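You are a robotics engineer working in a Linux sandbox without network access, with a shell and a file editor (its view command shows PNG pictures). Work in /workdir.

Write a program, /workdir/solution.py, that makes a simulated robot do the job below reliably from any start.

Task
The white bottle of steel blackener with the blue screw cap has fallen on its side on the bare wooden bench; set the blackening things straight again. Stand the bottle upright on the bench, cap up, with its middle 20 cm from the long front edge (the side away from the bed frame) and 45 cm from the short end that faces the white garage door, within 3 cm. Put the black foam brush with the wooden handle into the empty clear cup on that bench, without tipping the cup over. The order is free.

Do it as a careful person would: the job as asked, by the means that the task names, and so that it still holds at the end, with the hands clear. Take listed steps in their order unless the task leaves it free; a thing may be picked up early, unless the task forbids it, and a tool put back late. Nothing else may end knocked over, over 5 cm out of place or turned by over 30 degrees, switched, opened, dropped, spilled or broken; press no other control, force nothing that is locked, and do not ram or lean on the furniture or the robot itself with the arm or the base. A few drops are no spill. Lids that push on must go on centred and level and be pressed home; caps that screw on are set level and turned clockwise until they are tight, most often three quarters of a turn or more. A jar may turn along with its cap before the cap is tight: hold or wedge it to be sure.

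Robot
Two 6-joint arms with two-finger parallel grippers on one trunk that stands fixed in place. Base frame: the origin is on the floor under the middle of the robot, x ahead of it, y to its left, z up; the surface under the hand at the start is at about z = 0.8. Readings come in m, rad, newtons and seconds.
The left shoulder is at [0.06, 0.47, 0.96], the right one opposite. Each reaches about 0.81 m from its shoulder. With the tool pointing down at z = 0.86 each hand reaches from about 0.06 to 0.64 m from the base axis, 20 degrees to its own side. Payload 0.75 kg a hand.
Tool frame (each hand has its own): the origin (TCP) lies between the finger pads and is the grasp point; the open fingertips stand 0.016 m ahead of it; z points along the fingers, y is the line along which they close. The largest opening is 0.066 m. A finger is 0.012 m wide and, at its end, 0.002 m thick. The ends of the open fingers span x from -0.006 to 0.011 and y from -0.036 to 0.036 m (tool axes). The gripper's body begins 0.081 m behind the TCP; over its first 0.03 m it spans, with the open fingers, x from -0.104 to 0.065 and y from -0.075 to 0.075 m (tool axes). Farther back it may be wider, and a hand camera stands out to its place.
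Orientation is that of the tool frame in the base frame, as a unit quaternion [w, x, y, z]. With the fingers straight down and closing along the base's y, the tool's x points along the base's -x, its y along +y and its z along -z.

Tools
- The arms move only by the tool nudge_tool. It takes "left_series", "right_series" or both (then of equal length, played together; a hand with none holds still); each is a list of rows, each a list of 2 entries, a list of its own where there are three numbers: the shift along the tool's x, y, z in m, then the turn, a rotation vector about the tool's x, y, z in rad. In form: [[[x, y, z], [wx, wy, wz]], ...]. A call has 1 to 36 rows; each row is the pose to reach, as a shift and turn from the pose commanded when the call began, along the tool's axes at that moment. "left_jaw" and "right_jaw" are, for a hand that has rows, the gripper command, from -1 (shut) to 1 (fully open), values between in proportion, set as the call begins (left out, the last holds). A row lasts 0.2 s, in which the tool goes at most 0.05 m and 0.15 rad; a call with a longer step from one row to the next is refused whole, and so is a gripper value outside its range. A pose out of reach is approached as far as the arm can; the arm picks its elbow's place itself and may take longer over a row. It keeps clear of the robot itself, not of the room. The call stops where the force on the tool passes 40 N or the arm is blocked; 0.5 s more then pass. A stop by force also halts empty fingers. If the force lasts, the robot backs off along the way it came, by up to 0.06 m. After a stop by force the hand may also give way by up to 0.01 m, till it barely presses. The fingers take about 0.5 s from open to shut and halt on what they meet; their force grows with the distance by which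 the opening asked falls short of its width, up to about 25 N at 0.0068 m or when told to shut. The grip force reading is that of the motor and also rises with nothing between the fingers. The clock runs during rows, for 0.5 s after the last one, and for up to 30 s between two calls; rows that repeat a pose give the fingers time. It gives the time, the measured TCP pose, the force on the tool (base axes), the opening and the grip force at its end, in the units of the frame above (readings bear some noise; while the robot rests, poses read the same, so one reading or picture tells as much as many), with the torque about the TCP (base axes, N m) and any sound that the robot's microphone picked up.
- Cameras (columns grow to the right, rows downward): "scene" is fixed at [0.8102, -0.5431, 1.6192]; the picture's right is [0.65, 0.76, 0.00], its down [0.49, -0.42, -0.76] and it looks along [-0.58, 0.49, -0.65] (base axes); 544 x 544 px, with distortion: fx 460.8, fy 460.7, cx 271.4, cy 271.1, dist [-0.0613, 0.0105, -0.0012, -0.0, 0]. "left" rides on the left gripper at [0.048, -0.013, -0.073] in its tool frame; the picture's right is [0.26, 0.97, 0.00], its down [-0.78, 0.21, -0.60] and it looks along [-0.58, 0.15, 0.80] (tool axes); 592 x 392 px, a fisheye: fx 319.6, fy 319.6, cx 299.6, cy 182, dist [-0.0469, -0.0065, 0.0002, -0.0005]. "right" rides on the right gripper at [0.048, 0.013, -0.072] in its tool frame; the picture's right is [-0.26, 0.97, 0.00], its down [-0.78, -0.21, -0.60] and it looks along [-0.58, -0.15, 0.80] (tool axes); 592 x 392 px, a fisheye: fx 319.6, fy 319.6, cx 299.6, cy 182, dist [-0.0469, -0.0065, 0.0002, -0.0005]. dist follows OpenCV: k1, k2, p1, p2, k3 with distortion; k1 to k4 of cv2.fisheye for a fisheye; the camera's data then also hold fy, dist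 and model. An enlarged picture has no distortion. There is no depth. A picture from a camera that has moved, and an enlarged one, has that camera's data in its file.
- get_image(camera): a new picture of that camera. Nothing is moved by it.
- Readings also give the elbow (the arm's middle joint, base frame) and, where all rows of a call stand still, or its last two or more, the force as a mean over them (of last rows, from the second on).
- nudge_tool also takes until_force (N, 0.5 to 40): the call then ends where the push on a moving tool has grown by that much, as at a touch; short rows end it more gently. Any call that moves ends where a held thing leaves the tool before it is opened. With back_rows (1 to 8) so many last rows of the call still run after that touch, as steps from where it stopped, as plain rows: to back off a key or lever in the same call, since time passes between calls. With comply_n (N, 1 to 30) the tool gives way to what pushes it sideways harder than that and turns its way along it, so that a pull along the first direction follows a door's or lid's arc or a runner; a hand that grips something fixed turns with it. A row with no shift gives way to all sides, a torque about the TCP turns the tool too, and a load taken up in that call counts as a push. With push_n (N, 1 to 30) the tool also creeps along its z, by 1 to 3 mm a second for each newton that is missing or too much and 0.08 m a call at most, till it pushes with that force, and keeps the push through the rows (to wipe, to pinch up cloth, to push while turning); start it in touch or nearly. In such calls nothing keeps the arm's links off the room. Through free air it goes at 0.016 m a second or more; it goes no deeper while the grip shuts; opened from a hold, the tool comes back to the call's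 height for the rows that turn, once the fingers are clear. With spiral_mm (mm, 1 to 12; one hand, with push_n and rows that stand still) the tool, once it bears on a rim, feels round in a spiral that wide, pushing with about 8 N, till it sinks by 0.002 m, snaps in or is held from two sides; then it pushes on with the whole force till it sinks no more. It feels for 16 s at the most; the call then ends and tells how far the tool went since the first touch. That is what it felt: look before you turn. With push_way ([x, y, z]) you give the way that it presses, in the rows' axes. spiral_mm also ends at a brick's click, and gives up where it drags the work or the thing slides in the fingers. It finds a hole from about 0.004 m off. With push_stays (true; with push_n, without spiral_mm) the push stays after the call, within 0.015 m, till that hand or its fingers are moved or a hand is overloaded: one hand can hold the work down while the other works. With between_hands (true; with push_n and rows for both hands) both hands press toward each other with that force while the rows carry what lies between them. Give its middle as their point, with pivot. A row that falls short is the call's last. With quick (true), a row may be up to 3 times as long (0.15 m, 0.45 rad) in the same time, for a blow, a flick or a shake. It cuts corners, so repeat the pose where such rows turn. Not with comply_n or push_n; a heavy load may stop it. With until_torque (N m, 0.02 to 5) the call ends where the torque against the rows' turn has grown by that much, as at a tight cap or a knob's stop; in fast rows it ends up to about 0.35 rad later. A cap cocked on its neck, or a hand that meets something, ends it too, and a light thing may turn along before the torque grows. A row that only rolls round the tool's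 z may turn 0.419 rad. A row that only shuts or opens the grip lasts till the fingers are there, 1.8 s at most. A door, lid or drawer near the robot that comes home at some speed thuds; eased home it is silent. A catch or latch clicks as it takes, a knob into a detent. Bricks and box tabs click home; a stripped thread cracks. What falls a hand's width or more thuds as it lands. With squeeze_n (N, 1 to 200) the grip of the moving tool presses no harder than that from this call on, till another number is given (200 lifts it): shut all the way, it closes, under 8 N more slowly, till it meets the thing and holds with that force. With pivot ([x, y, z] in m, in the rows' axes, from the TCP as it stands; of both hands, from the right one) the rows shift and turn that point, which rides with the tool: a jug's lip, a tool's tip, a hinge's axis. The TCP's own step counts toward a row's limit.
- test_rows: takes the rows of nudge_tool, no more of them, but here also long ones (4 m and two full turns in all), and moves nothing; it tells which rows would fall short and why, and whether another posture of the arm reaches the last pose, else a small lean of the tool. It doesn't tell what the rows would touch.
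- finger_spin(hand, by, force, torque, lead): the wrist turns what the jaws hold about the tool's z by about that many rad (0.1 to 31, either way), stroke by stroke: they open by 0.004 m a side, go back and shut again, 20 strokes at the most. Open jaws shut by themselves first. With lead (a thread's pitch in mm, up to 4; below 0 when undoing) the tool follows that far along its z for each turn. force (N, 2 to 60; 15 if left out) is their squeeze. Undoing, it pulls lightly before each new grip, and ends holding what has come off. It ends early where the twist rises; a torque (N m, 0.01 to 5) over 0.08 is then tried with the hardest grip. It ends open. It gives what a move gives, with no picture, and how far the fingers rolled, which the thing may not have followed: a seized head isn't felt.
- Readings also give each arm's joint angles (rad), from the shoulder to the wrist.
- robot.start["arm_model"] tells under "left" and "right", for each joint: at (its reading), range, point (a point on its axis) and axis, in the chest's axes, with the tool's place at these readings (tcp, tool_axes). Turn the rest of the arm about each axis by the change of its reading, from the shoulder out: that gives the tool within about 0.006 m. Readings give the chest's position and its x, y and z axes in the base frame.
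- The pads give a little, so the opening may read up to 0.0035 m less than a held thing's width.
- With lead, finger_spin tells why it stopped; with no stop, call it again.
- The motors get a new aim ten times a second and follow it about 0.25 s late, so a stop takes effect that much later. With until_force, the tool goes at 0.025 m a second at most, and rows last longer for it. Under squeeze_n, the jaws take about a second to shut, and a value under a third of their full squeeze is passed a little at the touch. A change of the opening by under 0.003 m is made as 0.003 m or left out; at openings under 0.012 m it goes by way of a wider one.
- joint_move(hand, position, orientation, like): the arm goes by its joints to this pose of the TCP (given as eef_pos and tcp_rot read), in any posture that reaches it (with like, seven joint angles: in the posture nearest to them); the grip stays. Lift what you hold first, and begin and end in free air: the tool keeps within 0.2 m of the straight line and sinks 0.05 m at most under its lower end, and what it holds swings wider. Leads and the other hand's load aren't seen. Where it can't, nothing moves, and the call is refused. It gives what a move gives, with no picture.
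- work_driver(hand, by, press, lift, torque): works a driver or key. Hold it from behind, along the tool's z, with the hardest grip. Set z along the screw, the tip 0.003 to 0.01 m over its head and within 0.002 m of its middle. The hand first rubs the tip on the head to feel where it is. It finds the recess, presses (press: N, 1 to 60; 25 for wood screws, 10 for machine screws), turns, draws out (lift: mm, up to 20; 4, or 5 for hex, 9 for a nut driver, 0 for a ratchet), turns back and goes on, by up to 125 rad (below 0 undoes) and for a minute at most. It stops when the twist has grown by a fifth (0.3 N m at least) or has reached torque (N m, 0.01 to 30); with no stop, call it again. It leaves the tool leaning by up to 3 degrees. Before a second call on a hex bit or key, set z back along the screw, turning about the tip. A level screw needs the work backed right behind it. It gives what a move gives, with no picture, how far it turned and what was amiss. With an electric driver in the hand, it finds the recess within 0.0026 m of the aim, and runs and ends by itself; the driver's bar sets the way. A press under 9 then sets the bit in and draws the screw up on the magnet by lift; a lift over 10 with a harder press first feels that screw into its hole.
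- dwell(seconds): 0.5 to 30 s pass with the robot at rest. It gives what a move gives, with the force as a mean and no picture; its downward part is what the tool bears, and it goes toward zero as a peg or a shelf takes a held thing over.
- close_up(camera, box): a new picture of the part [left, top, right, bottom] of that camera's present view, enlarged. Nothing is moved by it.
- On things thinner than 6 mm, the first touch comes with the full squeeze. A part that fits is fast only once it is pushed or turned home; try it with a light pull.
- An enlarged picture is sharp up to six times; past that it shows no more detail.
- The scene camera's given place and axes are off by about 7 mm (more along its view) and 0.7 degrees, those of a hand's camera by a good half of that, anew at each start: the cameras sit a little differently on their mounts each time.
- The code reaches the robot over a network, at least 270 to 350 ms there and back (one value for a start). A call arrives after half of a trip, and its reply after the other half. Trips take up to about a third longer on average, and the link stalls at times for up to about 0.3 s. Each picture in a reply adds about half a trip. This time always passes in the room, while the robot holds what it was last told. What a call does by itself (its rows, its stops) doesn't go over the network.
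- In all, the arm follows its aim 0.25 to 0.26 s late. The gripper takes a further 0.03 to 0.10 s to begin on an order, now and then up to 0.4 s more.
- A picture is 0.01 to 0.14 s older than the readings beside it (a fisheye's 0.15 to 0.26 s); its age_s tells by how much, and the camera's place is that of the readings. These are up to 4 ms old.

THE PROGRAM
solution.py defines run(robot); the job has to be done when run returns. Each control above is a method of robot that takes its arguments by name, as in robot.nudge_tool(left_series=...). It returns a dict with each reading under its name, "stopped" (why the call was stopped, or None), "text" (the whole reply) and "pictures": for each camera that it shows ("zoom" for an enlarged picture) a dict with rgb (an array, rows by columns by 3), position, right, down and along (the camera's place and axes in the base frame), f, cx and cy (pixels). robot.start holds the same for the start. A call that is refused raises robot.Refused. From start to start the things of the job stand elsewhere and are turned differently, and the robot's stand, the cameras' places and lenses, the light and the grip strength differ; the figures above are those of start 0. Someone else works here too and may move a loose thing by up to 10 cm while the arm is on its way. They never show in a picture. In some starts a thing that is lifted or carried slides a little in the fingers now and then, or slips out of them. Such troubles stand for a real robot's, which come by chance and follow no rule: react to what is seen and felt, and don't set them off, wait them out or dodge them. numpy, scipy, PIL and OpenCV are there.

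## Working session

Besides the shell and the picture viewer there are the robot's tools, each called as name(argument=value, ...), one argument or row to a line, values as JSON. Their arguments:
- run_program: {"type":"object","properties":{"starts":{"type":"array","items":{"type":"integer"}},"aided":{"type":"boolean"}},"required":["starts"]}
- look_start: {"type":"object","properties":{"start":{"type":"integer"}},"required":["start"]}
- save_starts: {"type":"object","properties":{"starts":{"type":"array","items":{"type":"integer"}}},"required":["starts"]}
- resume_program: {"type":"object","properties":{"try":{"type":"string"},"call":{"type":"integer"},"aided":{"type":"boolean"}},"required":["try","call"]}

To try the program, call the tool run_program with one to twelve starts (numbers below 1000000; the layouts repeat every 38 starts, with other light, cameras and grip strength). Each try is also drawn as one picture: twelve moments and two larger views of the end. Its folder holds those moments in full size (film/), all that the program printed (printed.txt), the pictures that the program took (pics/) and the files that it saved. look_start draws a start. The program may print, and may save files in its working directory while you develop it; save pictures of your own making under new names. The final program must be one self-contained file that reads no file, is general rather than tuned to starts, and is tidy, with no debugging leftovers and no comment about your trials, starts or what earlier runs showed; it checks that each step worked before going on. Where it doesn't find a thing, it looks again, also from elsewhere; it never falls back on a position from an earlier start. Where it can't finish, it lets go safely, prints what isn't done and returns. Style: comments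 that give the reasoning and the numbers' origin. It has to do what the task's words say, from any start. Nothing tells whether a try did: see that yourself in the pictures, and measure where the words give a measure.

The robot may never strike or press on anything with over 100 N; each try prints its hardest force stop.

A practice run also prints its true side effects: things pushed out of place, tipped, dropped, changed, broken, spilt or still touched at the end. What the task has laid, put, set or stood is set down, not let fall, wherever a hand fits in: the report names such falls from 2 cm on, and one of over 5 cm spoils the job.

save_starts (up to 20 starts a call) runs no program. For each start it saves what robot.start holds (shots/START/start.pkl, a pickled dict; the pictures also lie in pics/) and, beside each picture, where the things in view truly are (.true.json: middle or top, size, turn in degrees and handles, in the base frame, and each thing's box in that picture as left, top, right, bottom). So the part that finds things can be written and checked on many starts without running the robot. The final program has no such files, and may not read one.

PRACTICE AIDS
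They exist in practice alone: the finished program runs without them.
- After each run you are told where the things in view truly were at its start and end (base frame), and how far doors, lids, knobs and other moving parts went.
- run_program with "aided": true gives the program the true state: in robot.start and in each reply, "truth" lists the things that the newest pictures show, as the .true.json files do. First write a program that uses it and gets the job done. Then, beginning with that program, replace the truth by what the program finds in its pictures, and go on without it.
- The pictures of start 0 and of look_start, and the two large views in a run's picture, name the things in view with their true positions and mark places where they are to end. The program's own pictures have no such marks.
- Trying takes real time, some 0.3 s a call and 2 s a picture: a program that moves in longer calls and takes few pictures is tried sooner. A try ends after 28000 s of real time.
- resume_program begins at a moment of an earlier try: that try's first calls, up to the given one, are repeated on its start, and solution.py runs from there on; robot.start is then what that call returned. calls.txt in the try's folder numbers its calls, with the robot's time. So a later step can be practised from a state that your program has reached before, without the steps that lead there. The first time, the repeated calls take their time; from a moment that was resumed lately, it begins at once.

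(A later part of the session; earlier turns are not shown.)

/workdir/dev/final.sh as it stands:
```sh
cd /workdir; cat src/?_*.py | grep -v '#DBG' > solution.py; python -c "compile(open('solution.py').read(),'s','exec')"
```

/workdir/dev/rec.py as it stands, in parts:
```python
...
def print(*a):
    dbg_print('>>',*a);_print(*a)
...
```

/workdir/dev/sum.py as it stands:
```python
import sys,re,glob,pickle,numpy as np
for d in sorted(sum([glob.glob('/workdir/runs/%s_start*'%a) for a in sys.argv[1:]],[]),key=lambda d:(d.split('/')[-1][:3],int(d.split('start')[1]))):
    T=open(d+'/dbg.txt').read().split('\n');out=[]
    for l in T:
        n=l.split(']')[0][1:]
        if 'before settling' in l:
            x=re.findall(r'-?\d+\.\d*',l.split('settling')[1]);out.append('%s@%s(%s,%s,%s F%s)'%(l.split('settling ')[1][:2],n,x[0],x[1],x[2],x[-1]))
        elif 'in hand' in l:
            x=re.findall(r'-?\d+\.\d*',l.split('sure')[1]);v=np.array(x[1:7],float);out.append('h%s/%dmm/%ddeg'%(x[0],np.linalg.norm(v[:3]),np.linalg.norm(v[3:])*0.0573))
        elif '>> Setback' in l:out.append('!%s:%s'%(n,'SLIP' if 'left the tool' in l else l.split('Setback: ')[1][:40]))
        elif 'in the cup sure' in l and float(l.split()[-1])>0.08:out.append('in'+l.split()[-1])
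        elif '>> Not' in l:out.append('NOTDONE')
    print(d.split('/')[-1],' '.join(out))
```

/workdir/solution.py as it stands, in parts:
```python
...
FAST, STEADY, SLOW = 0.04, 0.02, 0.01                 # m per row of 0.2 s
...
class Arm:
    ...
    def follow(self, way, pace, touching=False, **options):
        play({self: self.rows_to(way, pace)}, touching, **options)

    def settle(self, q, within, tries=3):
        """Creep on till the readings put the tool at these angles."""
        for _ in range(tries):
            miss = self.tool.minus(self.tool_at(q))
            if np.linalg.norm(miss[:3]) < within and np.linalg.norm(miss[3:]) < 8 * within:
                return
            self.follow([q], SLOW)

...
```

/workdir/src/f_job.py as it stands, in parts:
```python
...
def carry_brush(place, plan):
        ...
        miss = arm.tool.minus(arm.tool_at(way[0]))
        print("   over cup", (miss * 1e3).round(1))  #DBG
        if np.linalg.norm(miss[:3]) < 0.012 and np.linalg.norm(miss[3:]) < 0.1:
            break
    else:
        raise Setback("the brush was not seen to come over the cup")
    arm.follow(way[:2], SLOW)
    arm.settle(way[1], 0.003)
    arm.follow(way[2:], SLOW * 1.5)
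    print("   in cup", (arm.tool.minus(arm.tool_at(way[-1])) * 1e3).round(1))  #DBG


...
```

run_program(
  starts=[7001,7,13,18,29,33],
  aided=true,
)

```text
start 7001: the program ran to its end; ended at 346 s after 150 calls; force stops 0; side effects: none; picture: runs/037_start7001/film.png
truly, at the start (base frame, m): blackener bottle middle [0.523, 0.066, 0.835], turned 1.0 degrees; foam brush middle [0.372, -0.13, 0.808], turned 75.0 degrees; mixing cup middle [0.519, -0.216, 0.862], turned -84.0 degrees; steel centre leg middle [0.515, -0.095, 0.9], turned -90.0 degrees
truly, at the end (base frame, m): blackener bottle middle [0.504, 0.191, 0.884], turned -122.0 degrees; foam brush middle [0.547, -0.214, 0.888], turned 179.0 degrees; mixing cup middle [0.519, -0.216, 0.862], turned -84.0 degrees; bottle cap middle [0.504, 0.191, 0.963], turned -122.0 degrees
Setback: the brush has been moved
Done: the bottle stands on its place and the brush is in the cup.

start 7: the program ran to its end; ended at 392 s after 197 calls; force stops 0; side effects: none; picture: runs/037_start7/film.png
truly, at the start (base frame, m): blackener bottle middle [0.523, 0.167, 0.835], turned 1.0 degrees; bare bench top top [0.705, 0.085, 0.8], turned -90.0 degrees; foam brush middle [0.412, -0.211, 0.808], turned -98.0 degrees; mixing cup middle [0.535, -0.135, 0.862], turned -90.0 degrees
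truly, at the end (base frame, m): blackener bottle middle [0.505, 0.298, 0.884], turned -92.0 degrees; bare bench top top [0.705, 0.085, 0.8], turned -90.0 degrees; foam brush middle [0.54, -0.108, 0.888], turned -100.0 degrees; mixing cup middle [0.535, -0.135, 0.862], turned -90.0 degrees; bottle cap middle [0.505, 0.298, 0.963], turned -92.0 degrees
Setback: the robot stopped: stopped in row 6 (right hand): the held thing left the tool; the commanded pose is now the measured one
Done: the bottle stands on its place and the brush is in the cup.

start 13: the program ran to its end; ended at 532 s after 253 calls; force stops 0; side effects: none; picture: runs/037_start13/film.png
truly, at the start (base frame, m): blackener bottle middle [0.523, 0.167, 0.835], turned 1.0 degrees; bare bench top top [0.705, 0.085, 0.8], turned -90.0 degrees; foam brush middle [0.358, -0.013, 0.808], turned -119.0 degrees; mixing cup middle [0.506, -0.219, 0.862], turned -82.0 degrees
truly, at the end (base frame, m): blackener bottle middle [0.502, 0.305, 0.884], turned -97.0 degrees; bare bench top top [0.705, 0.085, 0.8], turned -90.0 degrees; foam brush middle [0.532, -0.231, 0.888], turned 150.0 degrees; mixing cup middle [0.506, -0.219, 0.862], turned -81.0 degrees; bottle cap middle [0.502, 0.305, 0.963], turned -97.0 degrees
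Setback: the robot stopped: stopped in row 8 (left hand): the held thing left the tool; the commanded pose is now the measured one
Setback: the robot stopped: stopped in row 9 (left hand): the held thing left the tool; the commanded pose is now the measured one
Setback: the brush has been moved
Done: the bottle stands on its place and the brush is in the cup.

start 18: the program ran to its end; ended at 475 s after 230 calls; force stops 0; side effects: none; picture: runs/037_start18/film.png
truly, at the start (base frame, m): blackener bottle middle [0.573, 0.167, 0.835], turned 1.0 degrees; bare bench top top [0.755, 0.085, 0.8], turned -90.0 degrees; foam brush middle [0.542, -0.106, 0.808], turned 178.0 degrees; mixing cup middle [0.556, -0.226, 0.862], turned 175.0 degrees
truly, at the end (base frame, m): blackener bottle middle [0.556, 0.299, 0.884], turned -107.0 degrees; bare bench top top [0.755, 0.085, 0.8], turned -90.0 degrees; foam brush middle [0.585, -0.229, 0.888], turned 170.0 degrees; mixing cup middle [0.556, -0.226, 0.862], turned 175.0 degrees; bottle cap middle [0.556, 0.299, 0.963], turned -107.0 degrees
Setback: the brush has been moved
Done: the bottle stands on its place and the brush is in the cup.

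start 29: the program ran to its end; ended at 348 s after 166 calls; force stops 0; side effects: none; picture: runs/037_start29/film.png
truly, at the start (base frame, m): blackener bottle middle [0.573, 0.167, 0.835], turned 1.0 degrees; bare bench top top [0.755, 0.085, 0.8], turned -90.0 degrees; foam brush middle [0.399, -0.051, 0.808], turned -95.0 degrees; mixing cup middle [0.585, -0.135, 0.862], turned -90.0 degrees
truly, at the end (base frame, m): blackener bottle middle [0.552, 0.291, 0.884], turned -106.0 degrees; foam brush middle [0.603, -0.114, 0.887], turned -116.0 degrees; mixing cup middle [0.586, -0.135, 0.862], turned -90.0 degrees; bottle cap middle [0.552, 0.291, 0.963], turned -106.0 degrees
Done: the bottle stands on its place and the brush is in the cup.

start 33: the program ran to its end; ended at 263 s after 125 calls; force stops 0; side effects: none; picture: runs/037_start33/film.png
truly, at the start (base frame, m): blackener bottle middle [0.473, 0.167, 0.835], turned 1.0 degrees; foam brush middle [0.325, -0.129, 0.808], turned 117.0 degrees; mixing cup middle [0.462, -0.238, 0.862], turned -82.0 degrees; bottle cap middle [0.473, 0.246, 0.835], turned 1.0 degrees; hammer-in insert middle [0.58, -0.45, 0.819], turned -83.0 degrees; hammer-in insert middle [0.57, -0.37, 0.819], turned -102.0 degrees
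truly, at the end (base frame, m): blackener bottle middle [0.452, 0.295, 0.884], turned -94.0 degrees; foam brush middle [0.483, -0.256, 0.888], turned 143.0 degrees; mixing cup middle [0.462, -0.238, 0.862], turned -83.0 degrees; bottle cap middle [0.452, 0.295, 0.963], turned -94.0 degrees; hammer-in insert middle [0.58, -0.45, 0.819], turned -83.0 degrees; hammer-in insert middle [0.57, -0.37, 0.819], turned -102.0 degrees
Done: the bottle stands on its place and the brush is in the cup.
```

```bash
cd /workdir && sh dev/final.sh; python dev/sum.py 037; for s in 7001 7 13 18 29 33; do echo == $s; grep "FAKE\|in hand\|over cup\|in cup\|TRUE mixing\|TRUE foam" runs/037_start$s/dbg.txt | sed -n '/FAKE unseen/,$p' | cut -c1-140; done; grep -h "maxrss" runs/037_*/dbg.txt
```

```text
037_start7 bo@43(-0.3,-0.4,-0.9 F5.4) h0.38/1mm/5deg h0.47/1mm/3deg br@85(0.8,-0.5,1.2 F10.2) br@120(0.3,0.9,2.5 F12.5) !122:SLIP br@152(0.9,0.3,2.3 F11.6) h0.73/1mm/5deg h0.55/1mm/1deg in0.69 in0.90
037_start13 bo@44(0.8,-0.1,-0.1 F5.7) !46:SLIP bo@74(-0.2,0.2,-0.1 F4.8) !76:SLIP bo@106(-0.7,0.7,0.4 F6.0) h0.52/3mm/3deg br@146(-0.2,0.6,0.1 F7.7) !172:the brush has been moved br@200(0.5,0.5,2. F4.1) h0.79/26mm/147deg h0.65/11mm/9deg h0.69/5mm/4deg h0.70/4mm/1deg in0.54 in0.18 in0.46
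037_start18 bo@44(1.3,-0.6,-0.3 F3.6) h0.57/5mm/5deg h0.64/2mm/3deg br@90(0.3,0.4,2. F4.3) !114:the brush has been moved br@148(-0.6,1.9,0.3 F7.7) br@183(0.6,0.1,1.3 F10.7) h0.72/26mm/146deg h0.83/4mm/2deg in0.49 in0.16 in0.51
037_start29 bo@44(0.8,-0.6,1.2 F5.0) h0.51/4mm/0deg h0.55/2mm/3deg br@88(-0.8,-0.2,1.2 F7.0) br@122(-0.4,0.5,1.4 F7.8) h0.79/26mm/148deg h0.63/6mm/3deg h0.59/3mm/1deg in0.71 in0.62
037_start33 bo@44(0.8,-0.4,0.4 F4.2) h0.35/5mm/7deg h0.37/2mm/0deg br@89(2.2,-0.6,1.1 F11.8) h0.71/18mm/144deg h0.66/8mm/5deg in0.50 in0.52
037_start7001 bo@44(0.3,0.7,0.4 F3.3) h0.40/3mm/6deg h0.58/2mm/2deg !80:the brush has been moved br@110(0.3,-0.7,0.4 F5.4) h0.88/20mm/144deg h0.69/5mm/2deg in0.49 in0.49
== 7001
[114] FAKE unseen
[119]    in hand sure 0.88 [   17.     2.   -11.  -299.  -104. -2501.] [ 0.467 -0.207  1.041] [-0.386 -0.161 -0.908]
[119]    over cup [ -54.8   13.8   -8.4 -135.9  196.6  106.4]
[120]       TRUE foam brush [0.536, -0.215, 1.044] 174.0 75
[123]    in hand sure 0.69 [ 2. -4. -3. 34. 23.  4.] [ 0.531 -0.212  1.044] [-0.235  0.032 -0.972]
[123]    over cup [ 0.6 -2.5 -2.6 32.9 26.8  2.3]
[124]       TRUE foam brush [0.541, -0.214, 1.019] -178.0 79
[125]       TRUE foam brush [0.539, -0.211, 0.892] -179.0 79
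[125]    in cup [ 0.6  2.6 -0.4  2.5 -3.8  3.8]
[126]       TRUE foam brush [0.547, -0.214, 0.888] 179.0 73
== 7
[158] FAKE unseen
[160]       TRUE foam brush [0.535, -0.108, 1.039] -92.0 83
[163]    in hand sure 0.73 [  1.  -1.  -1.  88.  16. -42.] [ 0.54  -0.098  1.044] [-0.026 -0.115 -0.993]
[163]    over cup [ -2.3   3.4  -3.4  95.2  10.6 130. ]
[164]       TRUE foam brush [0.539, -0.118, 1.04] -95.0 77
[165]       TRUE foam brush [0.538, -0.117, 1.042] -96.0 78
[168]    in hand sure 0.55 [ -1.  -1.  -0.  -0. -16.   7.] [ 0.543 -0.108  1.046] [-0.023 -0.204 -0.979]
[168]    over cup [ -0.3  -1.   -1.    1.8 -12.5   5.3]
[169]       TRUE foam brush [0.537, -0.117, 1.02] -96.0 77
[170]       TRUE foam brush [0.537, -0.114, 1.021] -97.0 78
[171]       TRUE foam brush [0.537, -0.115, 1.016] -99.0 77
[172]       TRUE foam brush [0.538, -0.115, 0.891] -98.0 77
[172]    in cup [ 0.6  1.   0.9 -3.9 -3.2 -1. ]
[173]       TRUE foam brush [0.54, -0.108, 0.888] -100.0 72
== 13
[204] FAKE unseen
[208]    in hand sure 0.79 [   16.    -9.   -19.  -297.   -99. -2550.] [ 0.461 -0.206  1.033] [-0.384 -0.068 -0.921]
[208]    over cup [ -44.    31.8  -16.6 -113.4  207.9  222. ]
[209]       TRUE foam brush [0.524, -0.222, 1.055] 139.0 74
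[212]    in hand sure 0.65 [ -4.   1.  11. 102. -47. 129.] [ 0.515 -0.221  1.058] [-0.156  0.176 -0.972]
[212]    over cup [ -4.6  -0.5  11.   99.7 -35.8 -42.3]
[213]       TRUE foam brush [0.527, -0.227, 1.045] 160.0 75
[216]    in hand sure 0.69 [  4.   3.  -0. -32.  35. -62.] [ 0.52  -0.225  1.048] [-0.225  0.063 -0.972]
[216]    over cup [  5.4   5.4   1.3 -20.1  35.9 107.2]
[217]       TRUE foam brush [0.523, -0.234, 1.042] 148.0 76
[220]    in hand sure 0.70 [ -1.   4.   1. -24.  -5. -13.] [ 0.515 -0.23   1.047] [-0.176  0.077 -0.981]
[220]    over cup [ -1.6   1.    0.5 -31.1  -2.4 -18.6]
[221]       TRUE foam brush [0.526, -0.231, 1.01] 145.0 75
[222]       TRUE foam brush [0.524, -0.234, 1.014] 146.0 75
[223]       TRUE foam brush [0.526, -0.233, 0.898] 140.0 75
[223]    in cup [  2.2  -0.5   8.6   7.8 -17.4  -6.1]
[224]       TRUE foam brush [0.532, -0.231, 0.888] 150.0 73
== 18
[187] FAKE unseen
[190]       TRUE foam brush [0.502, -0.22, 1.039] -165.0 60
[191]    in hand sure 0.72 [   22.     1.   -14.  -460.   -50. -2520.] [ 0.508 -0.218  1.043] [-0.501 -0.138 -0.854]
[191]    over cup [-53.8  17.9  -7.6 -96.6 331.4 233.9]
[192]       TRUE foam brush [0.572, -0.229, 1.043] 169.0 78
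[195]    in hand sure 0.83 [ -1.   4.  -1. -30. -10.  20.] [ 0.577 -0.228  1.045] [-0.203  0.001 -0.979]
[195]    over cup [ -2.7   2.9  -2.1 -31.4  -3.1  21.4]
[196]       TRUE foam brush [0.575, -0.23, 1.02] 159.0 78
[197]       TRUE foam brush [0.577, -0.233, 0.894] 160.0 77
[197]    in cup [ 1.4 -2.2  1.2 -0.1  0.5 -2.9]
[198]       TRUE foam brush [0.585, -0.229, 0.888] 170.0 73
== 29
[126] FAKE unseen
[130]    in hand sure 0.79 [    8.    18.   -18.  -132.  -411. -2562.] [ 0.554 -0.173  1.038] [-0.111 -0.486 -0.867]
[130]    over cup [ -41.3  -38.8  -12.6 -325.6   15.3   23.5]
[131]       TRUE foam brush [0.593, -0.123, 1.047] -124.0 77
[134]    in hand sure 0.63 [ 5. -4. -2. 19. 37. 33.] [ 0.597 -0.119  1.045] [-0.14  -0.171 -0.975]
[134]    over cup [   6.8   -7.2   -2.     9.1   42.5 -147.6]
[135]       TRUE foam brush [0.589, -0.115, 1.048] -106.0 77
[138]    in hand sure 0.59 [ -0.   3.   2. -18.   0.   1.] [ 0.593 -0.11   1.048] [-0.07  -0.209 -0.975]
[138]    over cup [ -0.2   3.6   1.3 -12.8  -0.1   3.9]
[139]       TRUE foam brush [0.591, -0.118, 1.014] -108.0 78
[140]       TRUE foam brush [0.588, -0.118, 1.014] -109.0 78
[141]       TRUE foam brush [0.59, -0.118, 1.019] -108.0 78
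[142]       TRUE foam brush [0.591, -0.118, 0.908] -100.0 79
[142]    in cup [  1.1  -1.1  14.1  -1.7 -25.7  -5.9]
[143]       TRUE foam brush [0.603, -0.114, 0.887] -116.0 72
== 33
[93] FAKE unseen
[97]    in hand sure 0.71 [   12.   -11.    -9.  -321.   158. -2497.] [ 0.419 -0.215  1.044] [-0.441  0.127 -0.888]
[97]    over cup [-45.1  39.   -6.8  57.4 265.2 100.6]
[98]       TRUE foam brush [0.48, -0.245, 1.042] 156.0 74
[100]       TRUE foam brush [0.481, -0.245, 1.04] 157.0 74
[101]    in hand sure 0.66 [  1.   1.  -8. -34.  24. -88.] [ 0.477 -0.253  1.041] [-0.199  0.096 -0.975]
[101]    over cup [  3.5   6.3  -6.6 -22.5  30.3  88. ]
[102]       TRUE foam brush [0.481, -0.251, 1.02] 145.0 75
[103]       TRUE foam brush [0.479, -0.249, 0.899] 144.0 74
[103]    in cup [ 1.2 -0.3  3.2  0.3 -1.2  1.2]
[104]       TRUE foam brush [0.483, -0.256, 0.888] 143.0 73
[253] maxrss MB 533 cpu 109.229778
[230] maxrss MB 586 cpu 103.884263
[166] maxrss MB 567 cpu 82.753142
[125] maxrss MB 564 cpu 68.442281
[197] maxrss MB 559 cpu 86.040082
[150] maxrss MB 537 cpu 75.302948
```

```bash
cd /workdir && python - <<'EOF'
import glob,re
for f in sorted(glob.glob('runs/*/dbg.txt')):
    if int(f.split('/')[1][:3])<16:continue
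    T=open(f).read().split('\n')
    for i,l in enumerate(T):
        if '   in cup [' in l:
            x=re.findall(r'-?\d+\.\d*',l.split('in cup')[1]);b=[t for t in T[:i] if 'TRUE foam' in t]
            print(f.split('/')[1],x[2],x[4],b and b[-1].split('brush')[1],end=' | ')
EOF
```

```text
016_start18 -1.2 1.3  [0.566, -0.238, 0.893] 124.0 80 | 016_start19 9.9 -11.8  [0.581, -0.182, 0.903] 175.0 78 | 016_start20 8.6 -13.3  [0.557, -0.25, 0.901] -90.0 80 | 016_start21 5.7 -11.5  [0.512, -0.113, 0.891] -79.0 80 | 016_start22 -0.1 3.6  [0.499, -0.127, 0.892] -80.0 78 | 016_start24 0.9 1.1  [0.53, -0.125, 0.893] -179.0 79 | 017_start23 0.5 -1.6  [0.591, -0.042, 0.891] 76.0 102 | 017_start25 -0.7 -0.8  [0.511, -0.17, 0.893] 80.0 104 | 017_start26 10.5 -17.5  [0.562, -0.06, 0.904] -114.0 79 | 017_start28 1.3 4.6  [0.53, -0.203, 0.895] 150.0 75 | 017_start29 8.8 -13.5  [0.591, -0.118, 0.902] -109.0 78 | 018_start14 0.5 2.3  [0.479, -0.15, 0.891] 157.0 76 | 018_start15 1.1 -1.5  [0.58, -0.137, 0.891] 179.0 81 | 018_start27 2.9 -1.7  [0.503, -0.217, 0.899] -62.0 79 | 018_start30 -0.8 3.5  [0.523, -0.132, 0.892] -172.0 78 | 018_start31 12.6 -21.2  [0.644, -0.125, 0.908] -97.0 80 | 018_start32 6.5 -3.2  [0.643, -0.081, 0.9] -118.0 80 | 019_start0 0.5 3.9  [0.482, -0.219, 0.891] 179.0 78 | 019_start33 1.3 -1.8  [0.475, -0.249, 0.892] 140.0 78 | 019_start34 9.1 -17.6  [0.509, -0.179, 0.903] -101.0 80 | 019_start35 -0. -0.7  [0.542, -0.022, 0.895] -104.0 78 | 019_start36 13.6 -9.6  [0.49, -0.104, 0.907] -38.0 102 | 019_start37 3.8 -5.2  [0.593, -0.176, 0.891] -178.0 84 | 023_start1033 10.8 -15.7  [0.538, -0.12, 0.901] -104.0 83 | 023_start3125 2.2 -8.9  [0.528, -0.203, 0.894] -121.0 80 | 024_start4 7.1 -17.8  [0.562, -0.239, 0.9] -86.0 78 | 025_start11 1.5 6.9  [0.518, -0.206, 0.894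] 161.0 75 | 025_start18 0.5 3.1  [0.573, -0.229, 0.894] 174.0 79 | 025_start4 -0.3 4.4  [0.569, -0.243, 0.893] -131.0 79 | 026_start11 2.6 0.5  [0.515, -0.2, 0.898] 175.0 77 | 026_start12 0.7 9.8  [0.55, -0.256, 0.891] -121.0 80 | 026_start36 1.9 1.3  [0.5, -0.095, 0.897] -85.0 81 | 026_start4 -2. 0.6  [0.568, -0.241, 0.891] -117.0 78 | 036_start20 0.4 -4.  [0.558, -0.251, 0.892] -89.0 80 | 036_start3 6.9 -9.2  [0.482, -0.227, 0.899] 142.0 78 | 036_start31 16. -21.2  [0.647, -0.129, 0.911] -121.0 81 | 036_start7001 8.4 -15.9  [0.527, -0.197, 0.929] 178.0 73 | 036_start7006 0.6 0.5  [0.472, -0.148, 0.893] 136.0 78 | 037_start13 8.6 -17.4  [0.526, -0.233, 0.898] 140.0 75 | 037_start18 1.2 0.5  [0.577, -0.233, 0.894] 160.0 77 | 037_start29 14.1 -25.7  [0.591, -0.118, 0.908] -100.0 79 | 037_start33 3.2 -1.2  [0.479, -0.249, 0.899] 144.0 74 | 037_start7 0.9 -3.2  [0.538, -0.115, 0.891] -98.0 77 | 037_start7001 -0.4 -3.8  [0.539, -0.211, 0.892] -179.0 79 | 
```

```bash
cd /workdir && python - <<'EOF'
def sub(f,old,new):
    s=open(f).read();assert s.count(old)==1,(f,old,s.count(old));open(f,'w').write(s.replace(old,new))
sub('/workdir/src/f_job.py','''    arm.follow(way[2:], SLOW * 1.5)
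''','''    arm.follow(way[2:], SLOW * 1.5)
    arm.settle(way[-1], 0.006, 1)                     # friction may hold the hand a centimetre too high
''')
EOF
sh dev/final.sh; awk 'length>120' solution.py; cp solution.py dev/final_v3.py; md5sum solution.py; grep -n "print(" solution.py; sed -n '/^def take/,/^def let_go/p;/^def carry_brush/,/^def return_brush/p' solution.py
```

```text
4dea3cd4f5e515483f19d70ec1d3fa56  solution.py
1099:        print("Setback:", trouble)
1831:        print("Not done: %s." % "; ".join(left))
1833:        print("Done: the bottle stands on its place and the brush is in the cup.")
def take(place, name, plan):
    """Reach in by short steps with a look after each, so as not to run into a thing that was moved; then grip."""
    arm, planned = plan.arm, place.things[name]
    arm.follow(plan.inward[:1], SLOW, **arm.jaw(plan.gap))
    for q in plan.inward[1:]:
        arm.follow([q], SLOW)
        # From so near, the estimate alone may wander by 7 mm.
        if not still_seen(place, name, arm) or np.linalg.norm(place.things[name].p - planned.p) > 0.012:
            raise Setback("the %s has been moved" % name)
    if arm.force[2] < ON_BENCH:
        arm.settle(plan.inward[-1], 0.003, 1)
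    if arm.force[2] > ON_BENCH:                       # ease off by about 7 N, so that the fingers don't scrape
        play({arm: arm.command.shifted([0.003 * UP])}, touching=True)
    arm.grip(0)
    if not holds(plan):
        raise Setback("the fingers missed the %s" % name)
    arm.hold, place.things[name] = plan.grip, None


def fit_held(name, plan, views):
    """The fit of a held thing, which may have swung about the line of closing, rolled or slid in the fingers.

    It always sets out from the planned grip, or else its errors would add up from look to look.
    """
    # The fingers hide the cap and much of the handle. The bottle hangs by its weight and looks alike all round.
    shape, most, rolls, slides, unsure_roll = ((BOTTLE[1:], 0.6, [0], [0], 0.05) if name == "bottle" else
                                               (BRUSH[:1], 1.2, all_round(30)[:6], [0, -0.012, 0.012, 0.024], 0.15))
    tool, pivot = plan.arm.tool, plan.grip.p[2]
    gripped = tool @ plan.grip.inverse() @ Pose(pivot * UP)
    swing, roll = combinations(np.arange(-most, most + 0.01, 0.06), rolls)
    turned = gripped.nudged(np.outer(swing, np.r_[0, 0, 0, tool.R[:, 1]])) @ Pose((0, 0, 0), about(2, roll))
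    guesses = turned[:, None] @ Pose(np.outer(slides - pivot, UP))
    scores = np.array([marks(shape, alike, views, 0.008).sum((0, 1)) for alike in guesses])
    doubt = np.array([0.004, 0.004, 0.004, 0.05, 0.05, unsure_roll])
    fits = [fit_shape(shape, guesses[k, j], views, doubt, pivot)
            for j in range(len(slides)) for k in np.argsort(-scores[:, j])[:3]]
    # Cameras on one side cannot tell depth, so a slide has to prove itself: by 0.1 for each centimetre.
    return max(fits, key=lambda fit: fit.marks.sum() - 10 * np.linalg.norm(fit.pose(pivot * UP) - gripped.p))


def check_grip(place, name, plan, target, radius, enough):
    """Measure the grip anew with the other cameras; gives their pictures, or None if the thing doesn't show."""
    arm = plan.arm
    if not holds(plan):
        raise Setback("the %s slipped out" % name)
    views = place.look(target, radius, [place.other(arm)])
    fit = fit_held(name, plan, views)
    if fit.sure < enough:
        return None
    arm.hold = fit.pose.inverse() @ arm.tool
    return views


def let_go(place, name, plan):
def carry_brush(place, plan):
    """Bring the brush over the cup, find both anew by sight, and lower it to the cup's floor."""
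    arm, other, way = plan.arm, place.other(plan.arm), plan.onward
    arm.follow(plan.outward, STEADY)
    if not plan.final:
        return lay_brush(place, arm, way)
    for look in 2 * SURVEY[:0:-1]:
        if effort(way[0] - arm.q) > 0.1:
            place.travel(arm, way[0], brush_load(arm), STEADY * 1.5)
        arm.settle(way[0], 0.003)
        target = place.things["cup"].p + 0.15 * UP
        views = check_grip(place, "brush", plan, target, 0.17, 0.42)   # most chance likenesses score less
        if not views:                                 # lowered unseen, it might miss the cup
            place.watch(other, target, place.posture(other, look), 0.33, way)
            continue
        if not place.locate("cup", views):
            place.seek("cup")
        ways, cost = insertions(place, arm, arm.hold)
        cost += 2 * effort(ways[:, 0] - arm.q)
        if not np.isfinite(cost.min()):
            raise Setback("the cup is out of reach with this grip")
        way = ways[cost.argmin()]
        miss = arm.tool.minus(arm.tool_at(way[0]))
        if np.linalg.norm(miss[:3]) < 0.012 and np.linalg.norm(miss[3:]) < 0.1:
            break
    else:
        raise Setback("the brush was not seen to come over the cup")
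    arm.follow(way[:2], SLOW)
    arm.settle(way[1], 0.003)
    arm.follow(way[2:], SLOW * 1.5)
    arm.settle(way[-1], 0.006, 1)                     # friction may hold the hand a centimetre too high


def return_brush(place, plan):
```

run_program(
  starts=[8000,8001,8002,8003,8004,8005],
)

```text
start 8000: the program ran to its end; ended at 400 s after 197 calls; force stops 0; side effects: none; picture: runs/038_start8000/film.png
truly, at the start (base frame, m): blackener bottle middle [0.573, 0.116, 0.835], turned 1.0 degrees; bare bench top top [0.755, 0.035, 0.8], turned -90.0 degrees; foam brush middle [0.401, -0.18, 0.808], turned -118.0 degrees; mixing cup middle [0.557, -0.266, 0.862], turned -12.0 degrees; steel centre leg middle [0.565, -0.045, 0.9], turned -90.0 degrees
truly, at the end (base frame, m): blackener bottle middle [0.556, 0.247, 0.884], turned -120.0 degrees; bare bench top top [0.755, 0.035, 0.8], turned -90.0 degrees; foam brush middle [0.558, -0.237, 0.888], turned -92.0 degrees; mixing cup middle [0.557, -0.266, 0.862], turned -12.0 degrees; bottle cap middle [0.556, 0.247, 0.963], turned -120.0 degrees
Done: the bottle stands on its place and the brush is in the cup.

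start 8001: the program ran to its end; ended at 340 s after 164 calls; force stops 0; side effects: none; picture: runs/038_start8001/film.png
truly, at the start (base frame, m): blackener bottle middle [0.523, 0.167, 0.835], turned 1.0 degrees; bare bench top top [0.705, 0.085, 0.8], turned -90.0 degrees; foam brush middle [0.347, -0.127, 0.808], turned -72.0 degrees; mixing cup middle [0.511, -0.141, 0.862], turned -108.0 degrees
truly, at the end (base frame, m): blackener bottle middle [0.504, 0.3, 0.884], turned -94.0 degrees; bare bench top top [0.705, 0.085, 0.8], turned -90.0 degrees; foam brush middle [0.511, -0.116, 0.886], turned -87.0 degrees; mixing cup middle [0.511, -0.141, 0.862], turned -108.0 degrees; bottle cap middle [0.504, 0.3, 0.963], turned -94.0 degrees
Setback: the brush has been moved
Done: the bottle stands on its place and the brush is in the cup.

start 8002: the program ran to its end; ended at 290 s after 125 calls; force stops 0; side effects: none; picture: runs/038_start8002/film.png
truly, at the start (base frame, m): blackener bottle middle [0.523, 0.167, 0.835], turned 1.0 degrees; foam brush middle [0.355, -0.015, 0.808], turned -86.0 degrees; mixing cup middle [0.501, -0.145, 0.862], turned 91.0 degrees; bottle cap middle [0.523, 0.246, 0.835], turned 1.0 degrees; steel centre leg middle [0.515, 0.005, 0.9], turned -90.0 degrees; levelling foot middle [0.69, 0.08, 1.017], turned -90.0 degrees
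truly, at the end (base frame, m): blackener bottle middle [0.505, 0.296, 0.884], turned -92.0 degrees; foam brush middle [0.478, -0.126, 0.887], turned -39.0 degrees; mixing cup middle [0.502, -0.146, 0.862], turned 91.0 degrees; bottle cap middle [0.505, 0.296, 0.963], turned -92.0 degrees
Done: the bottle stands on its place and the brush is in the cup.

start 8003: the program ran to its end; ended at 461 s after 222 calls; force stops 0; side effects: none; picture: runs/038_start8003/film.png
truly, at the start (base frame, m): blackener bottle middle [0.473, 0.217, 0.835], turned 1.0 degrees; bare bench top top [0.655, 0.135, 0.8], turned -90.0 degrees; foam brush middle [0.294, -0.103, 0.808], turned -108.0 degrees; mixing cup middle [0.593, -0.023, 0.862], turned -107.0 degrees; steel centre leg middle [0.465, 0.055, 0.9], turned -90.0 degrees; levelling foot middle [0.64, 0.13, 1.017], turned -90.0 degrees; hammer-in insert middle [0.64, 0.13, 0.991], turned -90.0 degrees; hammer-in insert middle [0.58, -0.4, 0.819], turned -83.0 degrees; bottle cap middle [0.473, 0.296, 0.835], turned 1.0 degrees
truly, at the end (base frame, m): blackener bottle middle [0.455, 0.351, 0.884], turned -94.0 degrees; bare bench top top [0.655, 0.135, 0.8], turned -90.0 degrees; foam brush middle [0.587, -0.053, 0.888], turned 80.0 degrees; mixing cup middle [0.593, -0.022, 0.862], turned -107.0 degrees; bottle cap middle [0.455, 0.351, 0.963], turned -94.0 degrees; hammer-in insert middle [0.58, -0.4, 0.819], turned -83.0 degrees
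Setback: the robot stopped: stopped in row 7 (left hand): the held thing left the tool; the commanded pose is now the measured one
Setback: the robot stopped: stopped in row 15 (left hand): the held thing left the tool; the commanded pose is now the measured one
Setback: the robot stopped: stopped in row 6 (right hand): the held thing left the tool; the commanded pose is now the measured one
Done: the bottle stands on its place and the brush is in the cup.

start 8004: the program ran to its end; ended at 322 s after 140 calls; force stops 0; side effects: none; picture: runs/038_start8004/film.png
truly, at the start (base frame, m): blackener bottle middle [0.523, 0.217, 0.835], turned 1.0 degrees; bare bench top top [0.705, 0.135, 0.8], turned -90.0 degrees; foam brush middle [0.336, -0.127, 0.808], turned 91.0 degrees; mixing cup middle [0.512, -0.127, 0.862], turned -179.0 degrees; steel centre leg middle [0.515, 0.055, 0.9], turned -90.0 degrees
truly, at the end (base frame, m): blackener bottle middle [0.511, 0.346, 0.884], turned -91.0 degrees; bare bench top top [0.705, 0.135, 0.8], turned -90.0 degrees; foam brush middle [0.539, -0.128, 0.887], turned -177.0 degrees; mixing cup middle [0.512, -0.127, 0.862], turned -179.0 degrees; bottle cap middle [0.511, 0.346, 0.963], turned -91.0 degrees
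Done: the bottle stands on its place and the brush is in the cup.

start 8005: the program ran to its end; ended at 395 s after 179 calls; force stops 0; side effects: none; picture: runs/038_start8005/film.png
truly, at the start (base frame, m): blackener bottle middle [0.523, 0.217, 0.835], turned 1.0 degrees; foam brush middle [0.408, -0.124, 0.808], turned 93.0 degrees; mixing cup middle [0.514, -0.15, 0.862], turned -76.0 degrees; bottle cap middle [0.523, 0.296, 0.835], turned 1.0 degrees
truly, at the end (base frame, m): blackener bottle middle [0.503, 0.349, 0.884], turned -93.0 degrees; foam brush middle [0.517, -0.12, 0.887], turned -101.0 degrees; mixing cup middle [0.514, -0.15, 0.862], turned -76.0 degrees; bottle cap middle [0.503, 0.349, 0.963], turned -93.0 degrees
Setback: the brush has been moved
Setback: the robot stopped: stopped in row 18 (right hand): the held thing left the tool; the commanded pose is now the measured one
Done: the bottle stands on its place and the brush is in the cup.
```

run_program(
  starts=[8006,8007,8008,8009,8010,8011],
)

```text
start 8006: the program ran to its end; ended at 260 s after 122 calls; force stops 0; side effects: none; picture: runs/039_start8006/film.png
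truly, at the start (base frame, m): blackener bottle middle [0.423, 0.167, 0.835], turned 1.0 degrees; foam brush middle [0.266, -0.159, 0.808], turned -102.0 degrees; mixing cup middle [0.552, -0.074, 0.862], turned 175.0 degrees; levelling foot middle [0.59, 0.08, 1.017], turned -90.0 degrees; steel centre leg middle [0.415, 0.005, 0.9], turned -90.0 degrees; hammer-in insert middle [0.59, 0.08, 0.991], turned -90.0 degrees; hammer-in insert middle [0.53, -0.45, 0.819], turned -83.0 degrees; bottle cap middle [0.423, 0.246, 0.835], turned 1.0 degrees; hammer-in insert middle [0.52, -0.37, 0.819], turned -102.0 degrees; hammer-in insert middle [0.53, -0.29, 0.819], turned -70.0 degrees
truly, at the end (base frame, m): blackener bottle middle [0.405, 0.301, 0.884], turned -75.0 degrees; foam brush middle [0.55, -0.104, 0.887], turned 88.0 degrees; mixing cup middle [0.552, -0.074, 0.862], turned 175.0 degrees; bottle cap middle [0.405, 0.301, 0.963], turned -75.0 degrees; hammer-in insert middle [0.53, -0.45, 0.819], turned -83.0 degrees; hammer-in insert middle [0.52, -0.37, 0.819], turned -102.0 degrees; blackened steel plate middle [0.54, 0.45, 0.805], turned -90.0 degrees
Done: the bottle stands on its place and the brush is in the cup.

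start 8007: the program ran to its end; ended at 352 s after 162 calls; force stops 0; side effects: none; picture: runs/039_start8007/film.png
truly, at the start (base frame, m): blackener bottle middle [0.523, 0.117, 0.835], turned 1.0 degrees; bare bench top top [0.705, 0.035, 0.8], turned -90.0 degrees; foam brush middle [0.375, -0.087, 0.808], turned -119.0 degrees; mixing cup middle [0.51, -0.236, 0.862], turned 171.0 degrees; steel centre leg middle [0.515, -0.045, 0.9], turned -90.0 degrees
truly, at the end (base frame, m): blackener bottle middle [0.508, 0.251, 0.884], turned -106.0 degrees; bare bench top top [0.705, 0.035, 0.8], turned -90.0 degrees; foam brush middle [0.503, -0.209, 0.888], turned -74.0 degrees; mixing cup middle [0.51, -0.236, 0.862], turned 171.0 degrees; bottle cap middle [0.508, 0.251, 0.963], turned -106.0 degrees
Done: the bottle stands on its place and the brush is in the cup.

start 8008: the program ran to its end; ended at 264 s after 122 calls; force stops 0; side effects: none; picture: runs/039_start8008/film.png
truly, at the start (base frame, m): blackener bottle middle [0.523, 0.167, 0.835], turned 1.0 degrees; foam brush middle [0.396, -0.067, 0.808], turned 88.0 degrees; mixing cup middle [0.511, -0.194, 0.862], turned -71.0 degrees; steel centre leg middle [0.515, 0.005, 0.9], turned -90.0 degrees
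truly, at the end (base frame, m): blackener bottle middle [0.503, 0.299, 0.884], turned -89.0 degrees; foam brush middle [0.532, -0.21, 0.887], turned 141.0 degrees; mixing cup middle [0.511, -0.194, 0.862], turned -71.0 degrees; bottle cap middle [0.503, 0.299, 0.963], turned -89.0 degrees
Done: the bottle stands on its place and the brush is in the cup.

start 8009: the program ran to its end; ended at 352 s after 172 calls; force stops 0; side effects: none; picture: runs/039_start8009/film.png
truly, at the start (base frame, m): blackener bottle middle [0.573, 0.167, 0.835], turned 1.0 degrees; bare bench top top [0.755, 0.085, 0.8], turned -90.0 degrees; foam brush middle [0.399, -0.051, 0.808], turned -95.0 degrees; mixing cup middle [0.585, -0.135, 0.862], turned -90.0 degrees
truly, at the end (base frame, m): blackener bottle middle [0.557, 0.292, 0.884], turned -107.0 degrees; bare bench top top [0.755, 0.085, 0.8], turned -90.0 degrees; foam brush middle [0.599, -0.11, 0.888], turned -115.0 degrees; mixing cup middle [0.585, -0.135, 0.862], turned -90.0 degrees; bottle cap middle [0.557, 0.292, 0.963], turned -107.0 degrees
Setback: the brush has been moved
Done: the bottle stands on its place and the brush is in the cup.

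start 8010: the program ran to its end; ended at 284 s after 120 calls; force stops 0; side effects: none; picture: runs/039_start8010/film.png
truly, at the start (base frame, m): blackener bottle middle [0.523, 0.217, 0.835], turned 1.0 degrees; bare bench top top [0.705, 0.135, 0.8], turned -90.0 degrees; foam brush middle [0.355, -0.118, 0.808], turned 77.0 degrees; mixing cup middle [0.504, -0.133, 0.862], turned -94.0 degrees; steel centre leg middle [0.515, 0.055, 0.9], turned -90.0 degrees; levelling foot middle [0.69, 0.13, 1.017], turned -90.0 degrees; bottle cap middle [0.523, 0.296, 0.835], turned 1.0 degrees; hammer-in insert middle [0.69, 0.13, 0.991], turned -90.0 degrees
truly, at the end (base frame, m): blackener bottle middle [0.508, 0.352, 0.884], turned -91.0 degrees; bare bench top top [0.705, 0.135, 0.8], turned -90.0 degrees; foam brush middle [0.531, -0.137, 0.888], turned 175.0 degrees; mixing cup middle [0.504, -0.133, 0.862], turned -94.0 degrees; bottle cap middle [0.508, 0.352, 0.963], turned -91.0 degrees
Done: the bottle stands on its place and the brush is in the cup.

start 8011: the program ran to its end; ended at 406 s after 183 calls; force stops 0; side effects: none; picture: runs/039_start8011/film.png
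truly, at the start (base frame, m): blackener bottle middle [0.523, 0.117, 0.835], turned 1.0 degrees; foam brush middle [0.385, -0.23, 0.808], turned -114.0 degrees; mixing cup middle [0.637, -0.142, 0.862], turned 0.0 degrees
truly, at the end (base frame, m): blackener bottle middle [0.505, 0.245, 0.884], turned -108.0 degrees; bare bench top top [0.705, 0.035, 0.8], turned -90.0 degrees; foam brush middle [0.625, -0.168, 0.887], turned 68.0 degrees; mixing cup middle [0.637, -0.142, 0.862], turned 0.0 degrees; bottle cap middle [0.505, 0.245, 0.963], turned -108.0 degrees
Setback: the brush has been moved
Done: the bottle stands on its place and the brush is in the cup.
```

```bash
cd /workdir && md5sum solution.py dev/final_v3.py && wc -l solution.py && ls runs | tail -30 && grep -n "open(\|pickle\|truth\|DBG\|imwrite\|np.save" solution.py
```

```text
4dea3cd4f5e515483f19d70ec1d3fa56  solution.py
4dea3cd4f5e515483f19d70ec1d3fa56  dev/final_v3.py
1833 solution.py
028_start7011
029_start7001
030_start7001
032_start7006
033_start7006
034_start7006
035_start7006
036_start20
036_start3
036_start31
036_start7001
036_start7006
037_start13
037_start18
037_start29
037_start33
037_start7
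037_start7001
038_start8000
038_start8001
038_start8002
038_start8003
038_start8004
038_start8005
039_start8006
039_start8007
039_start8008
039_start8009
039_start8010
039_start8011
```

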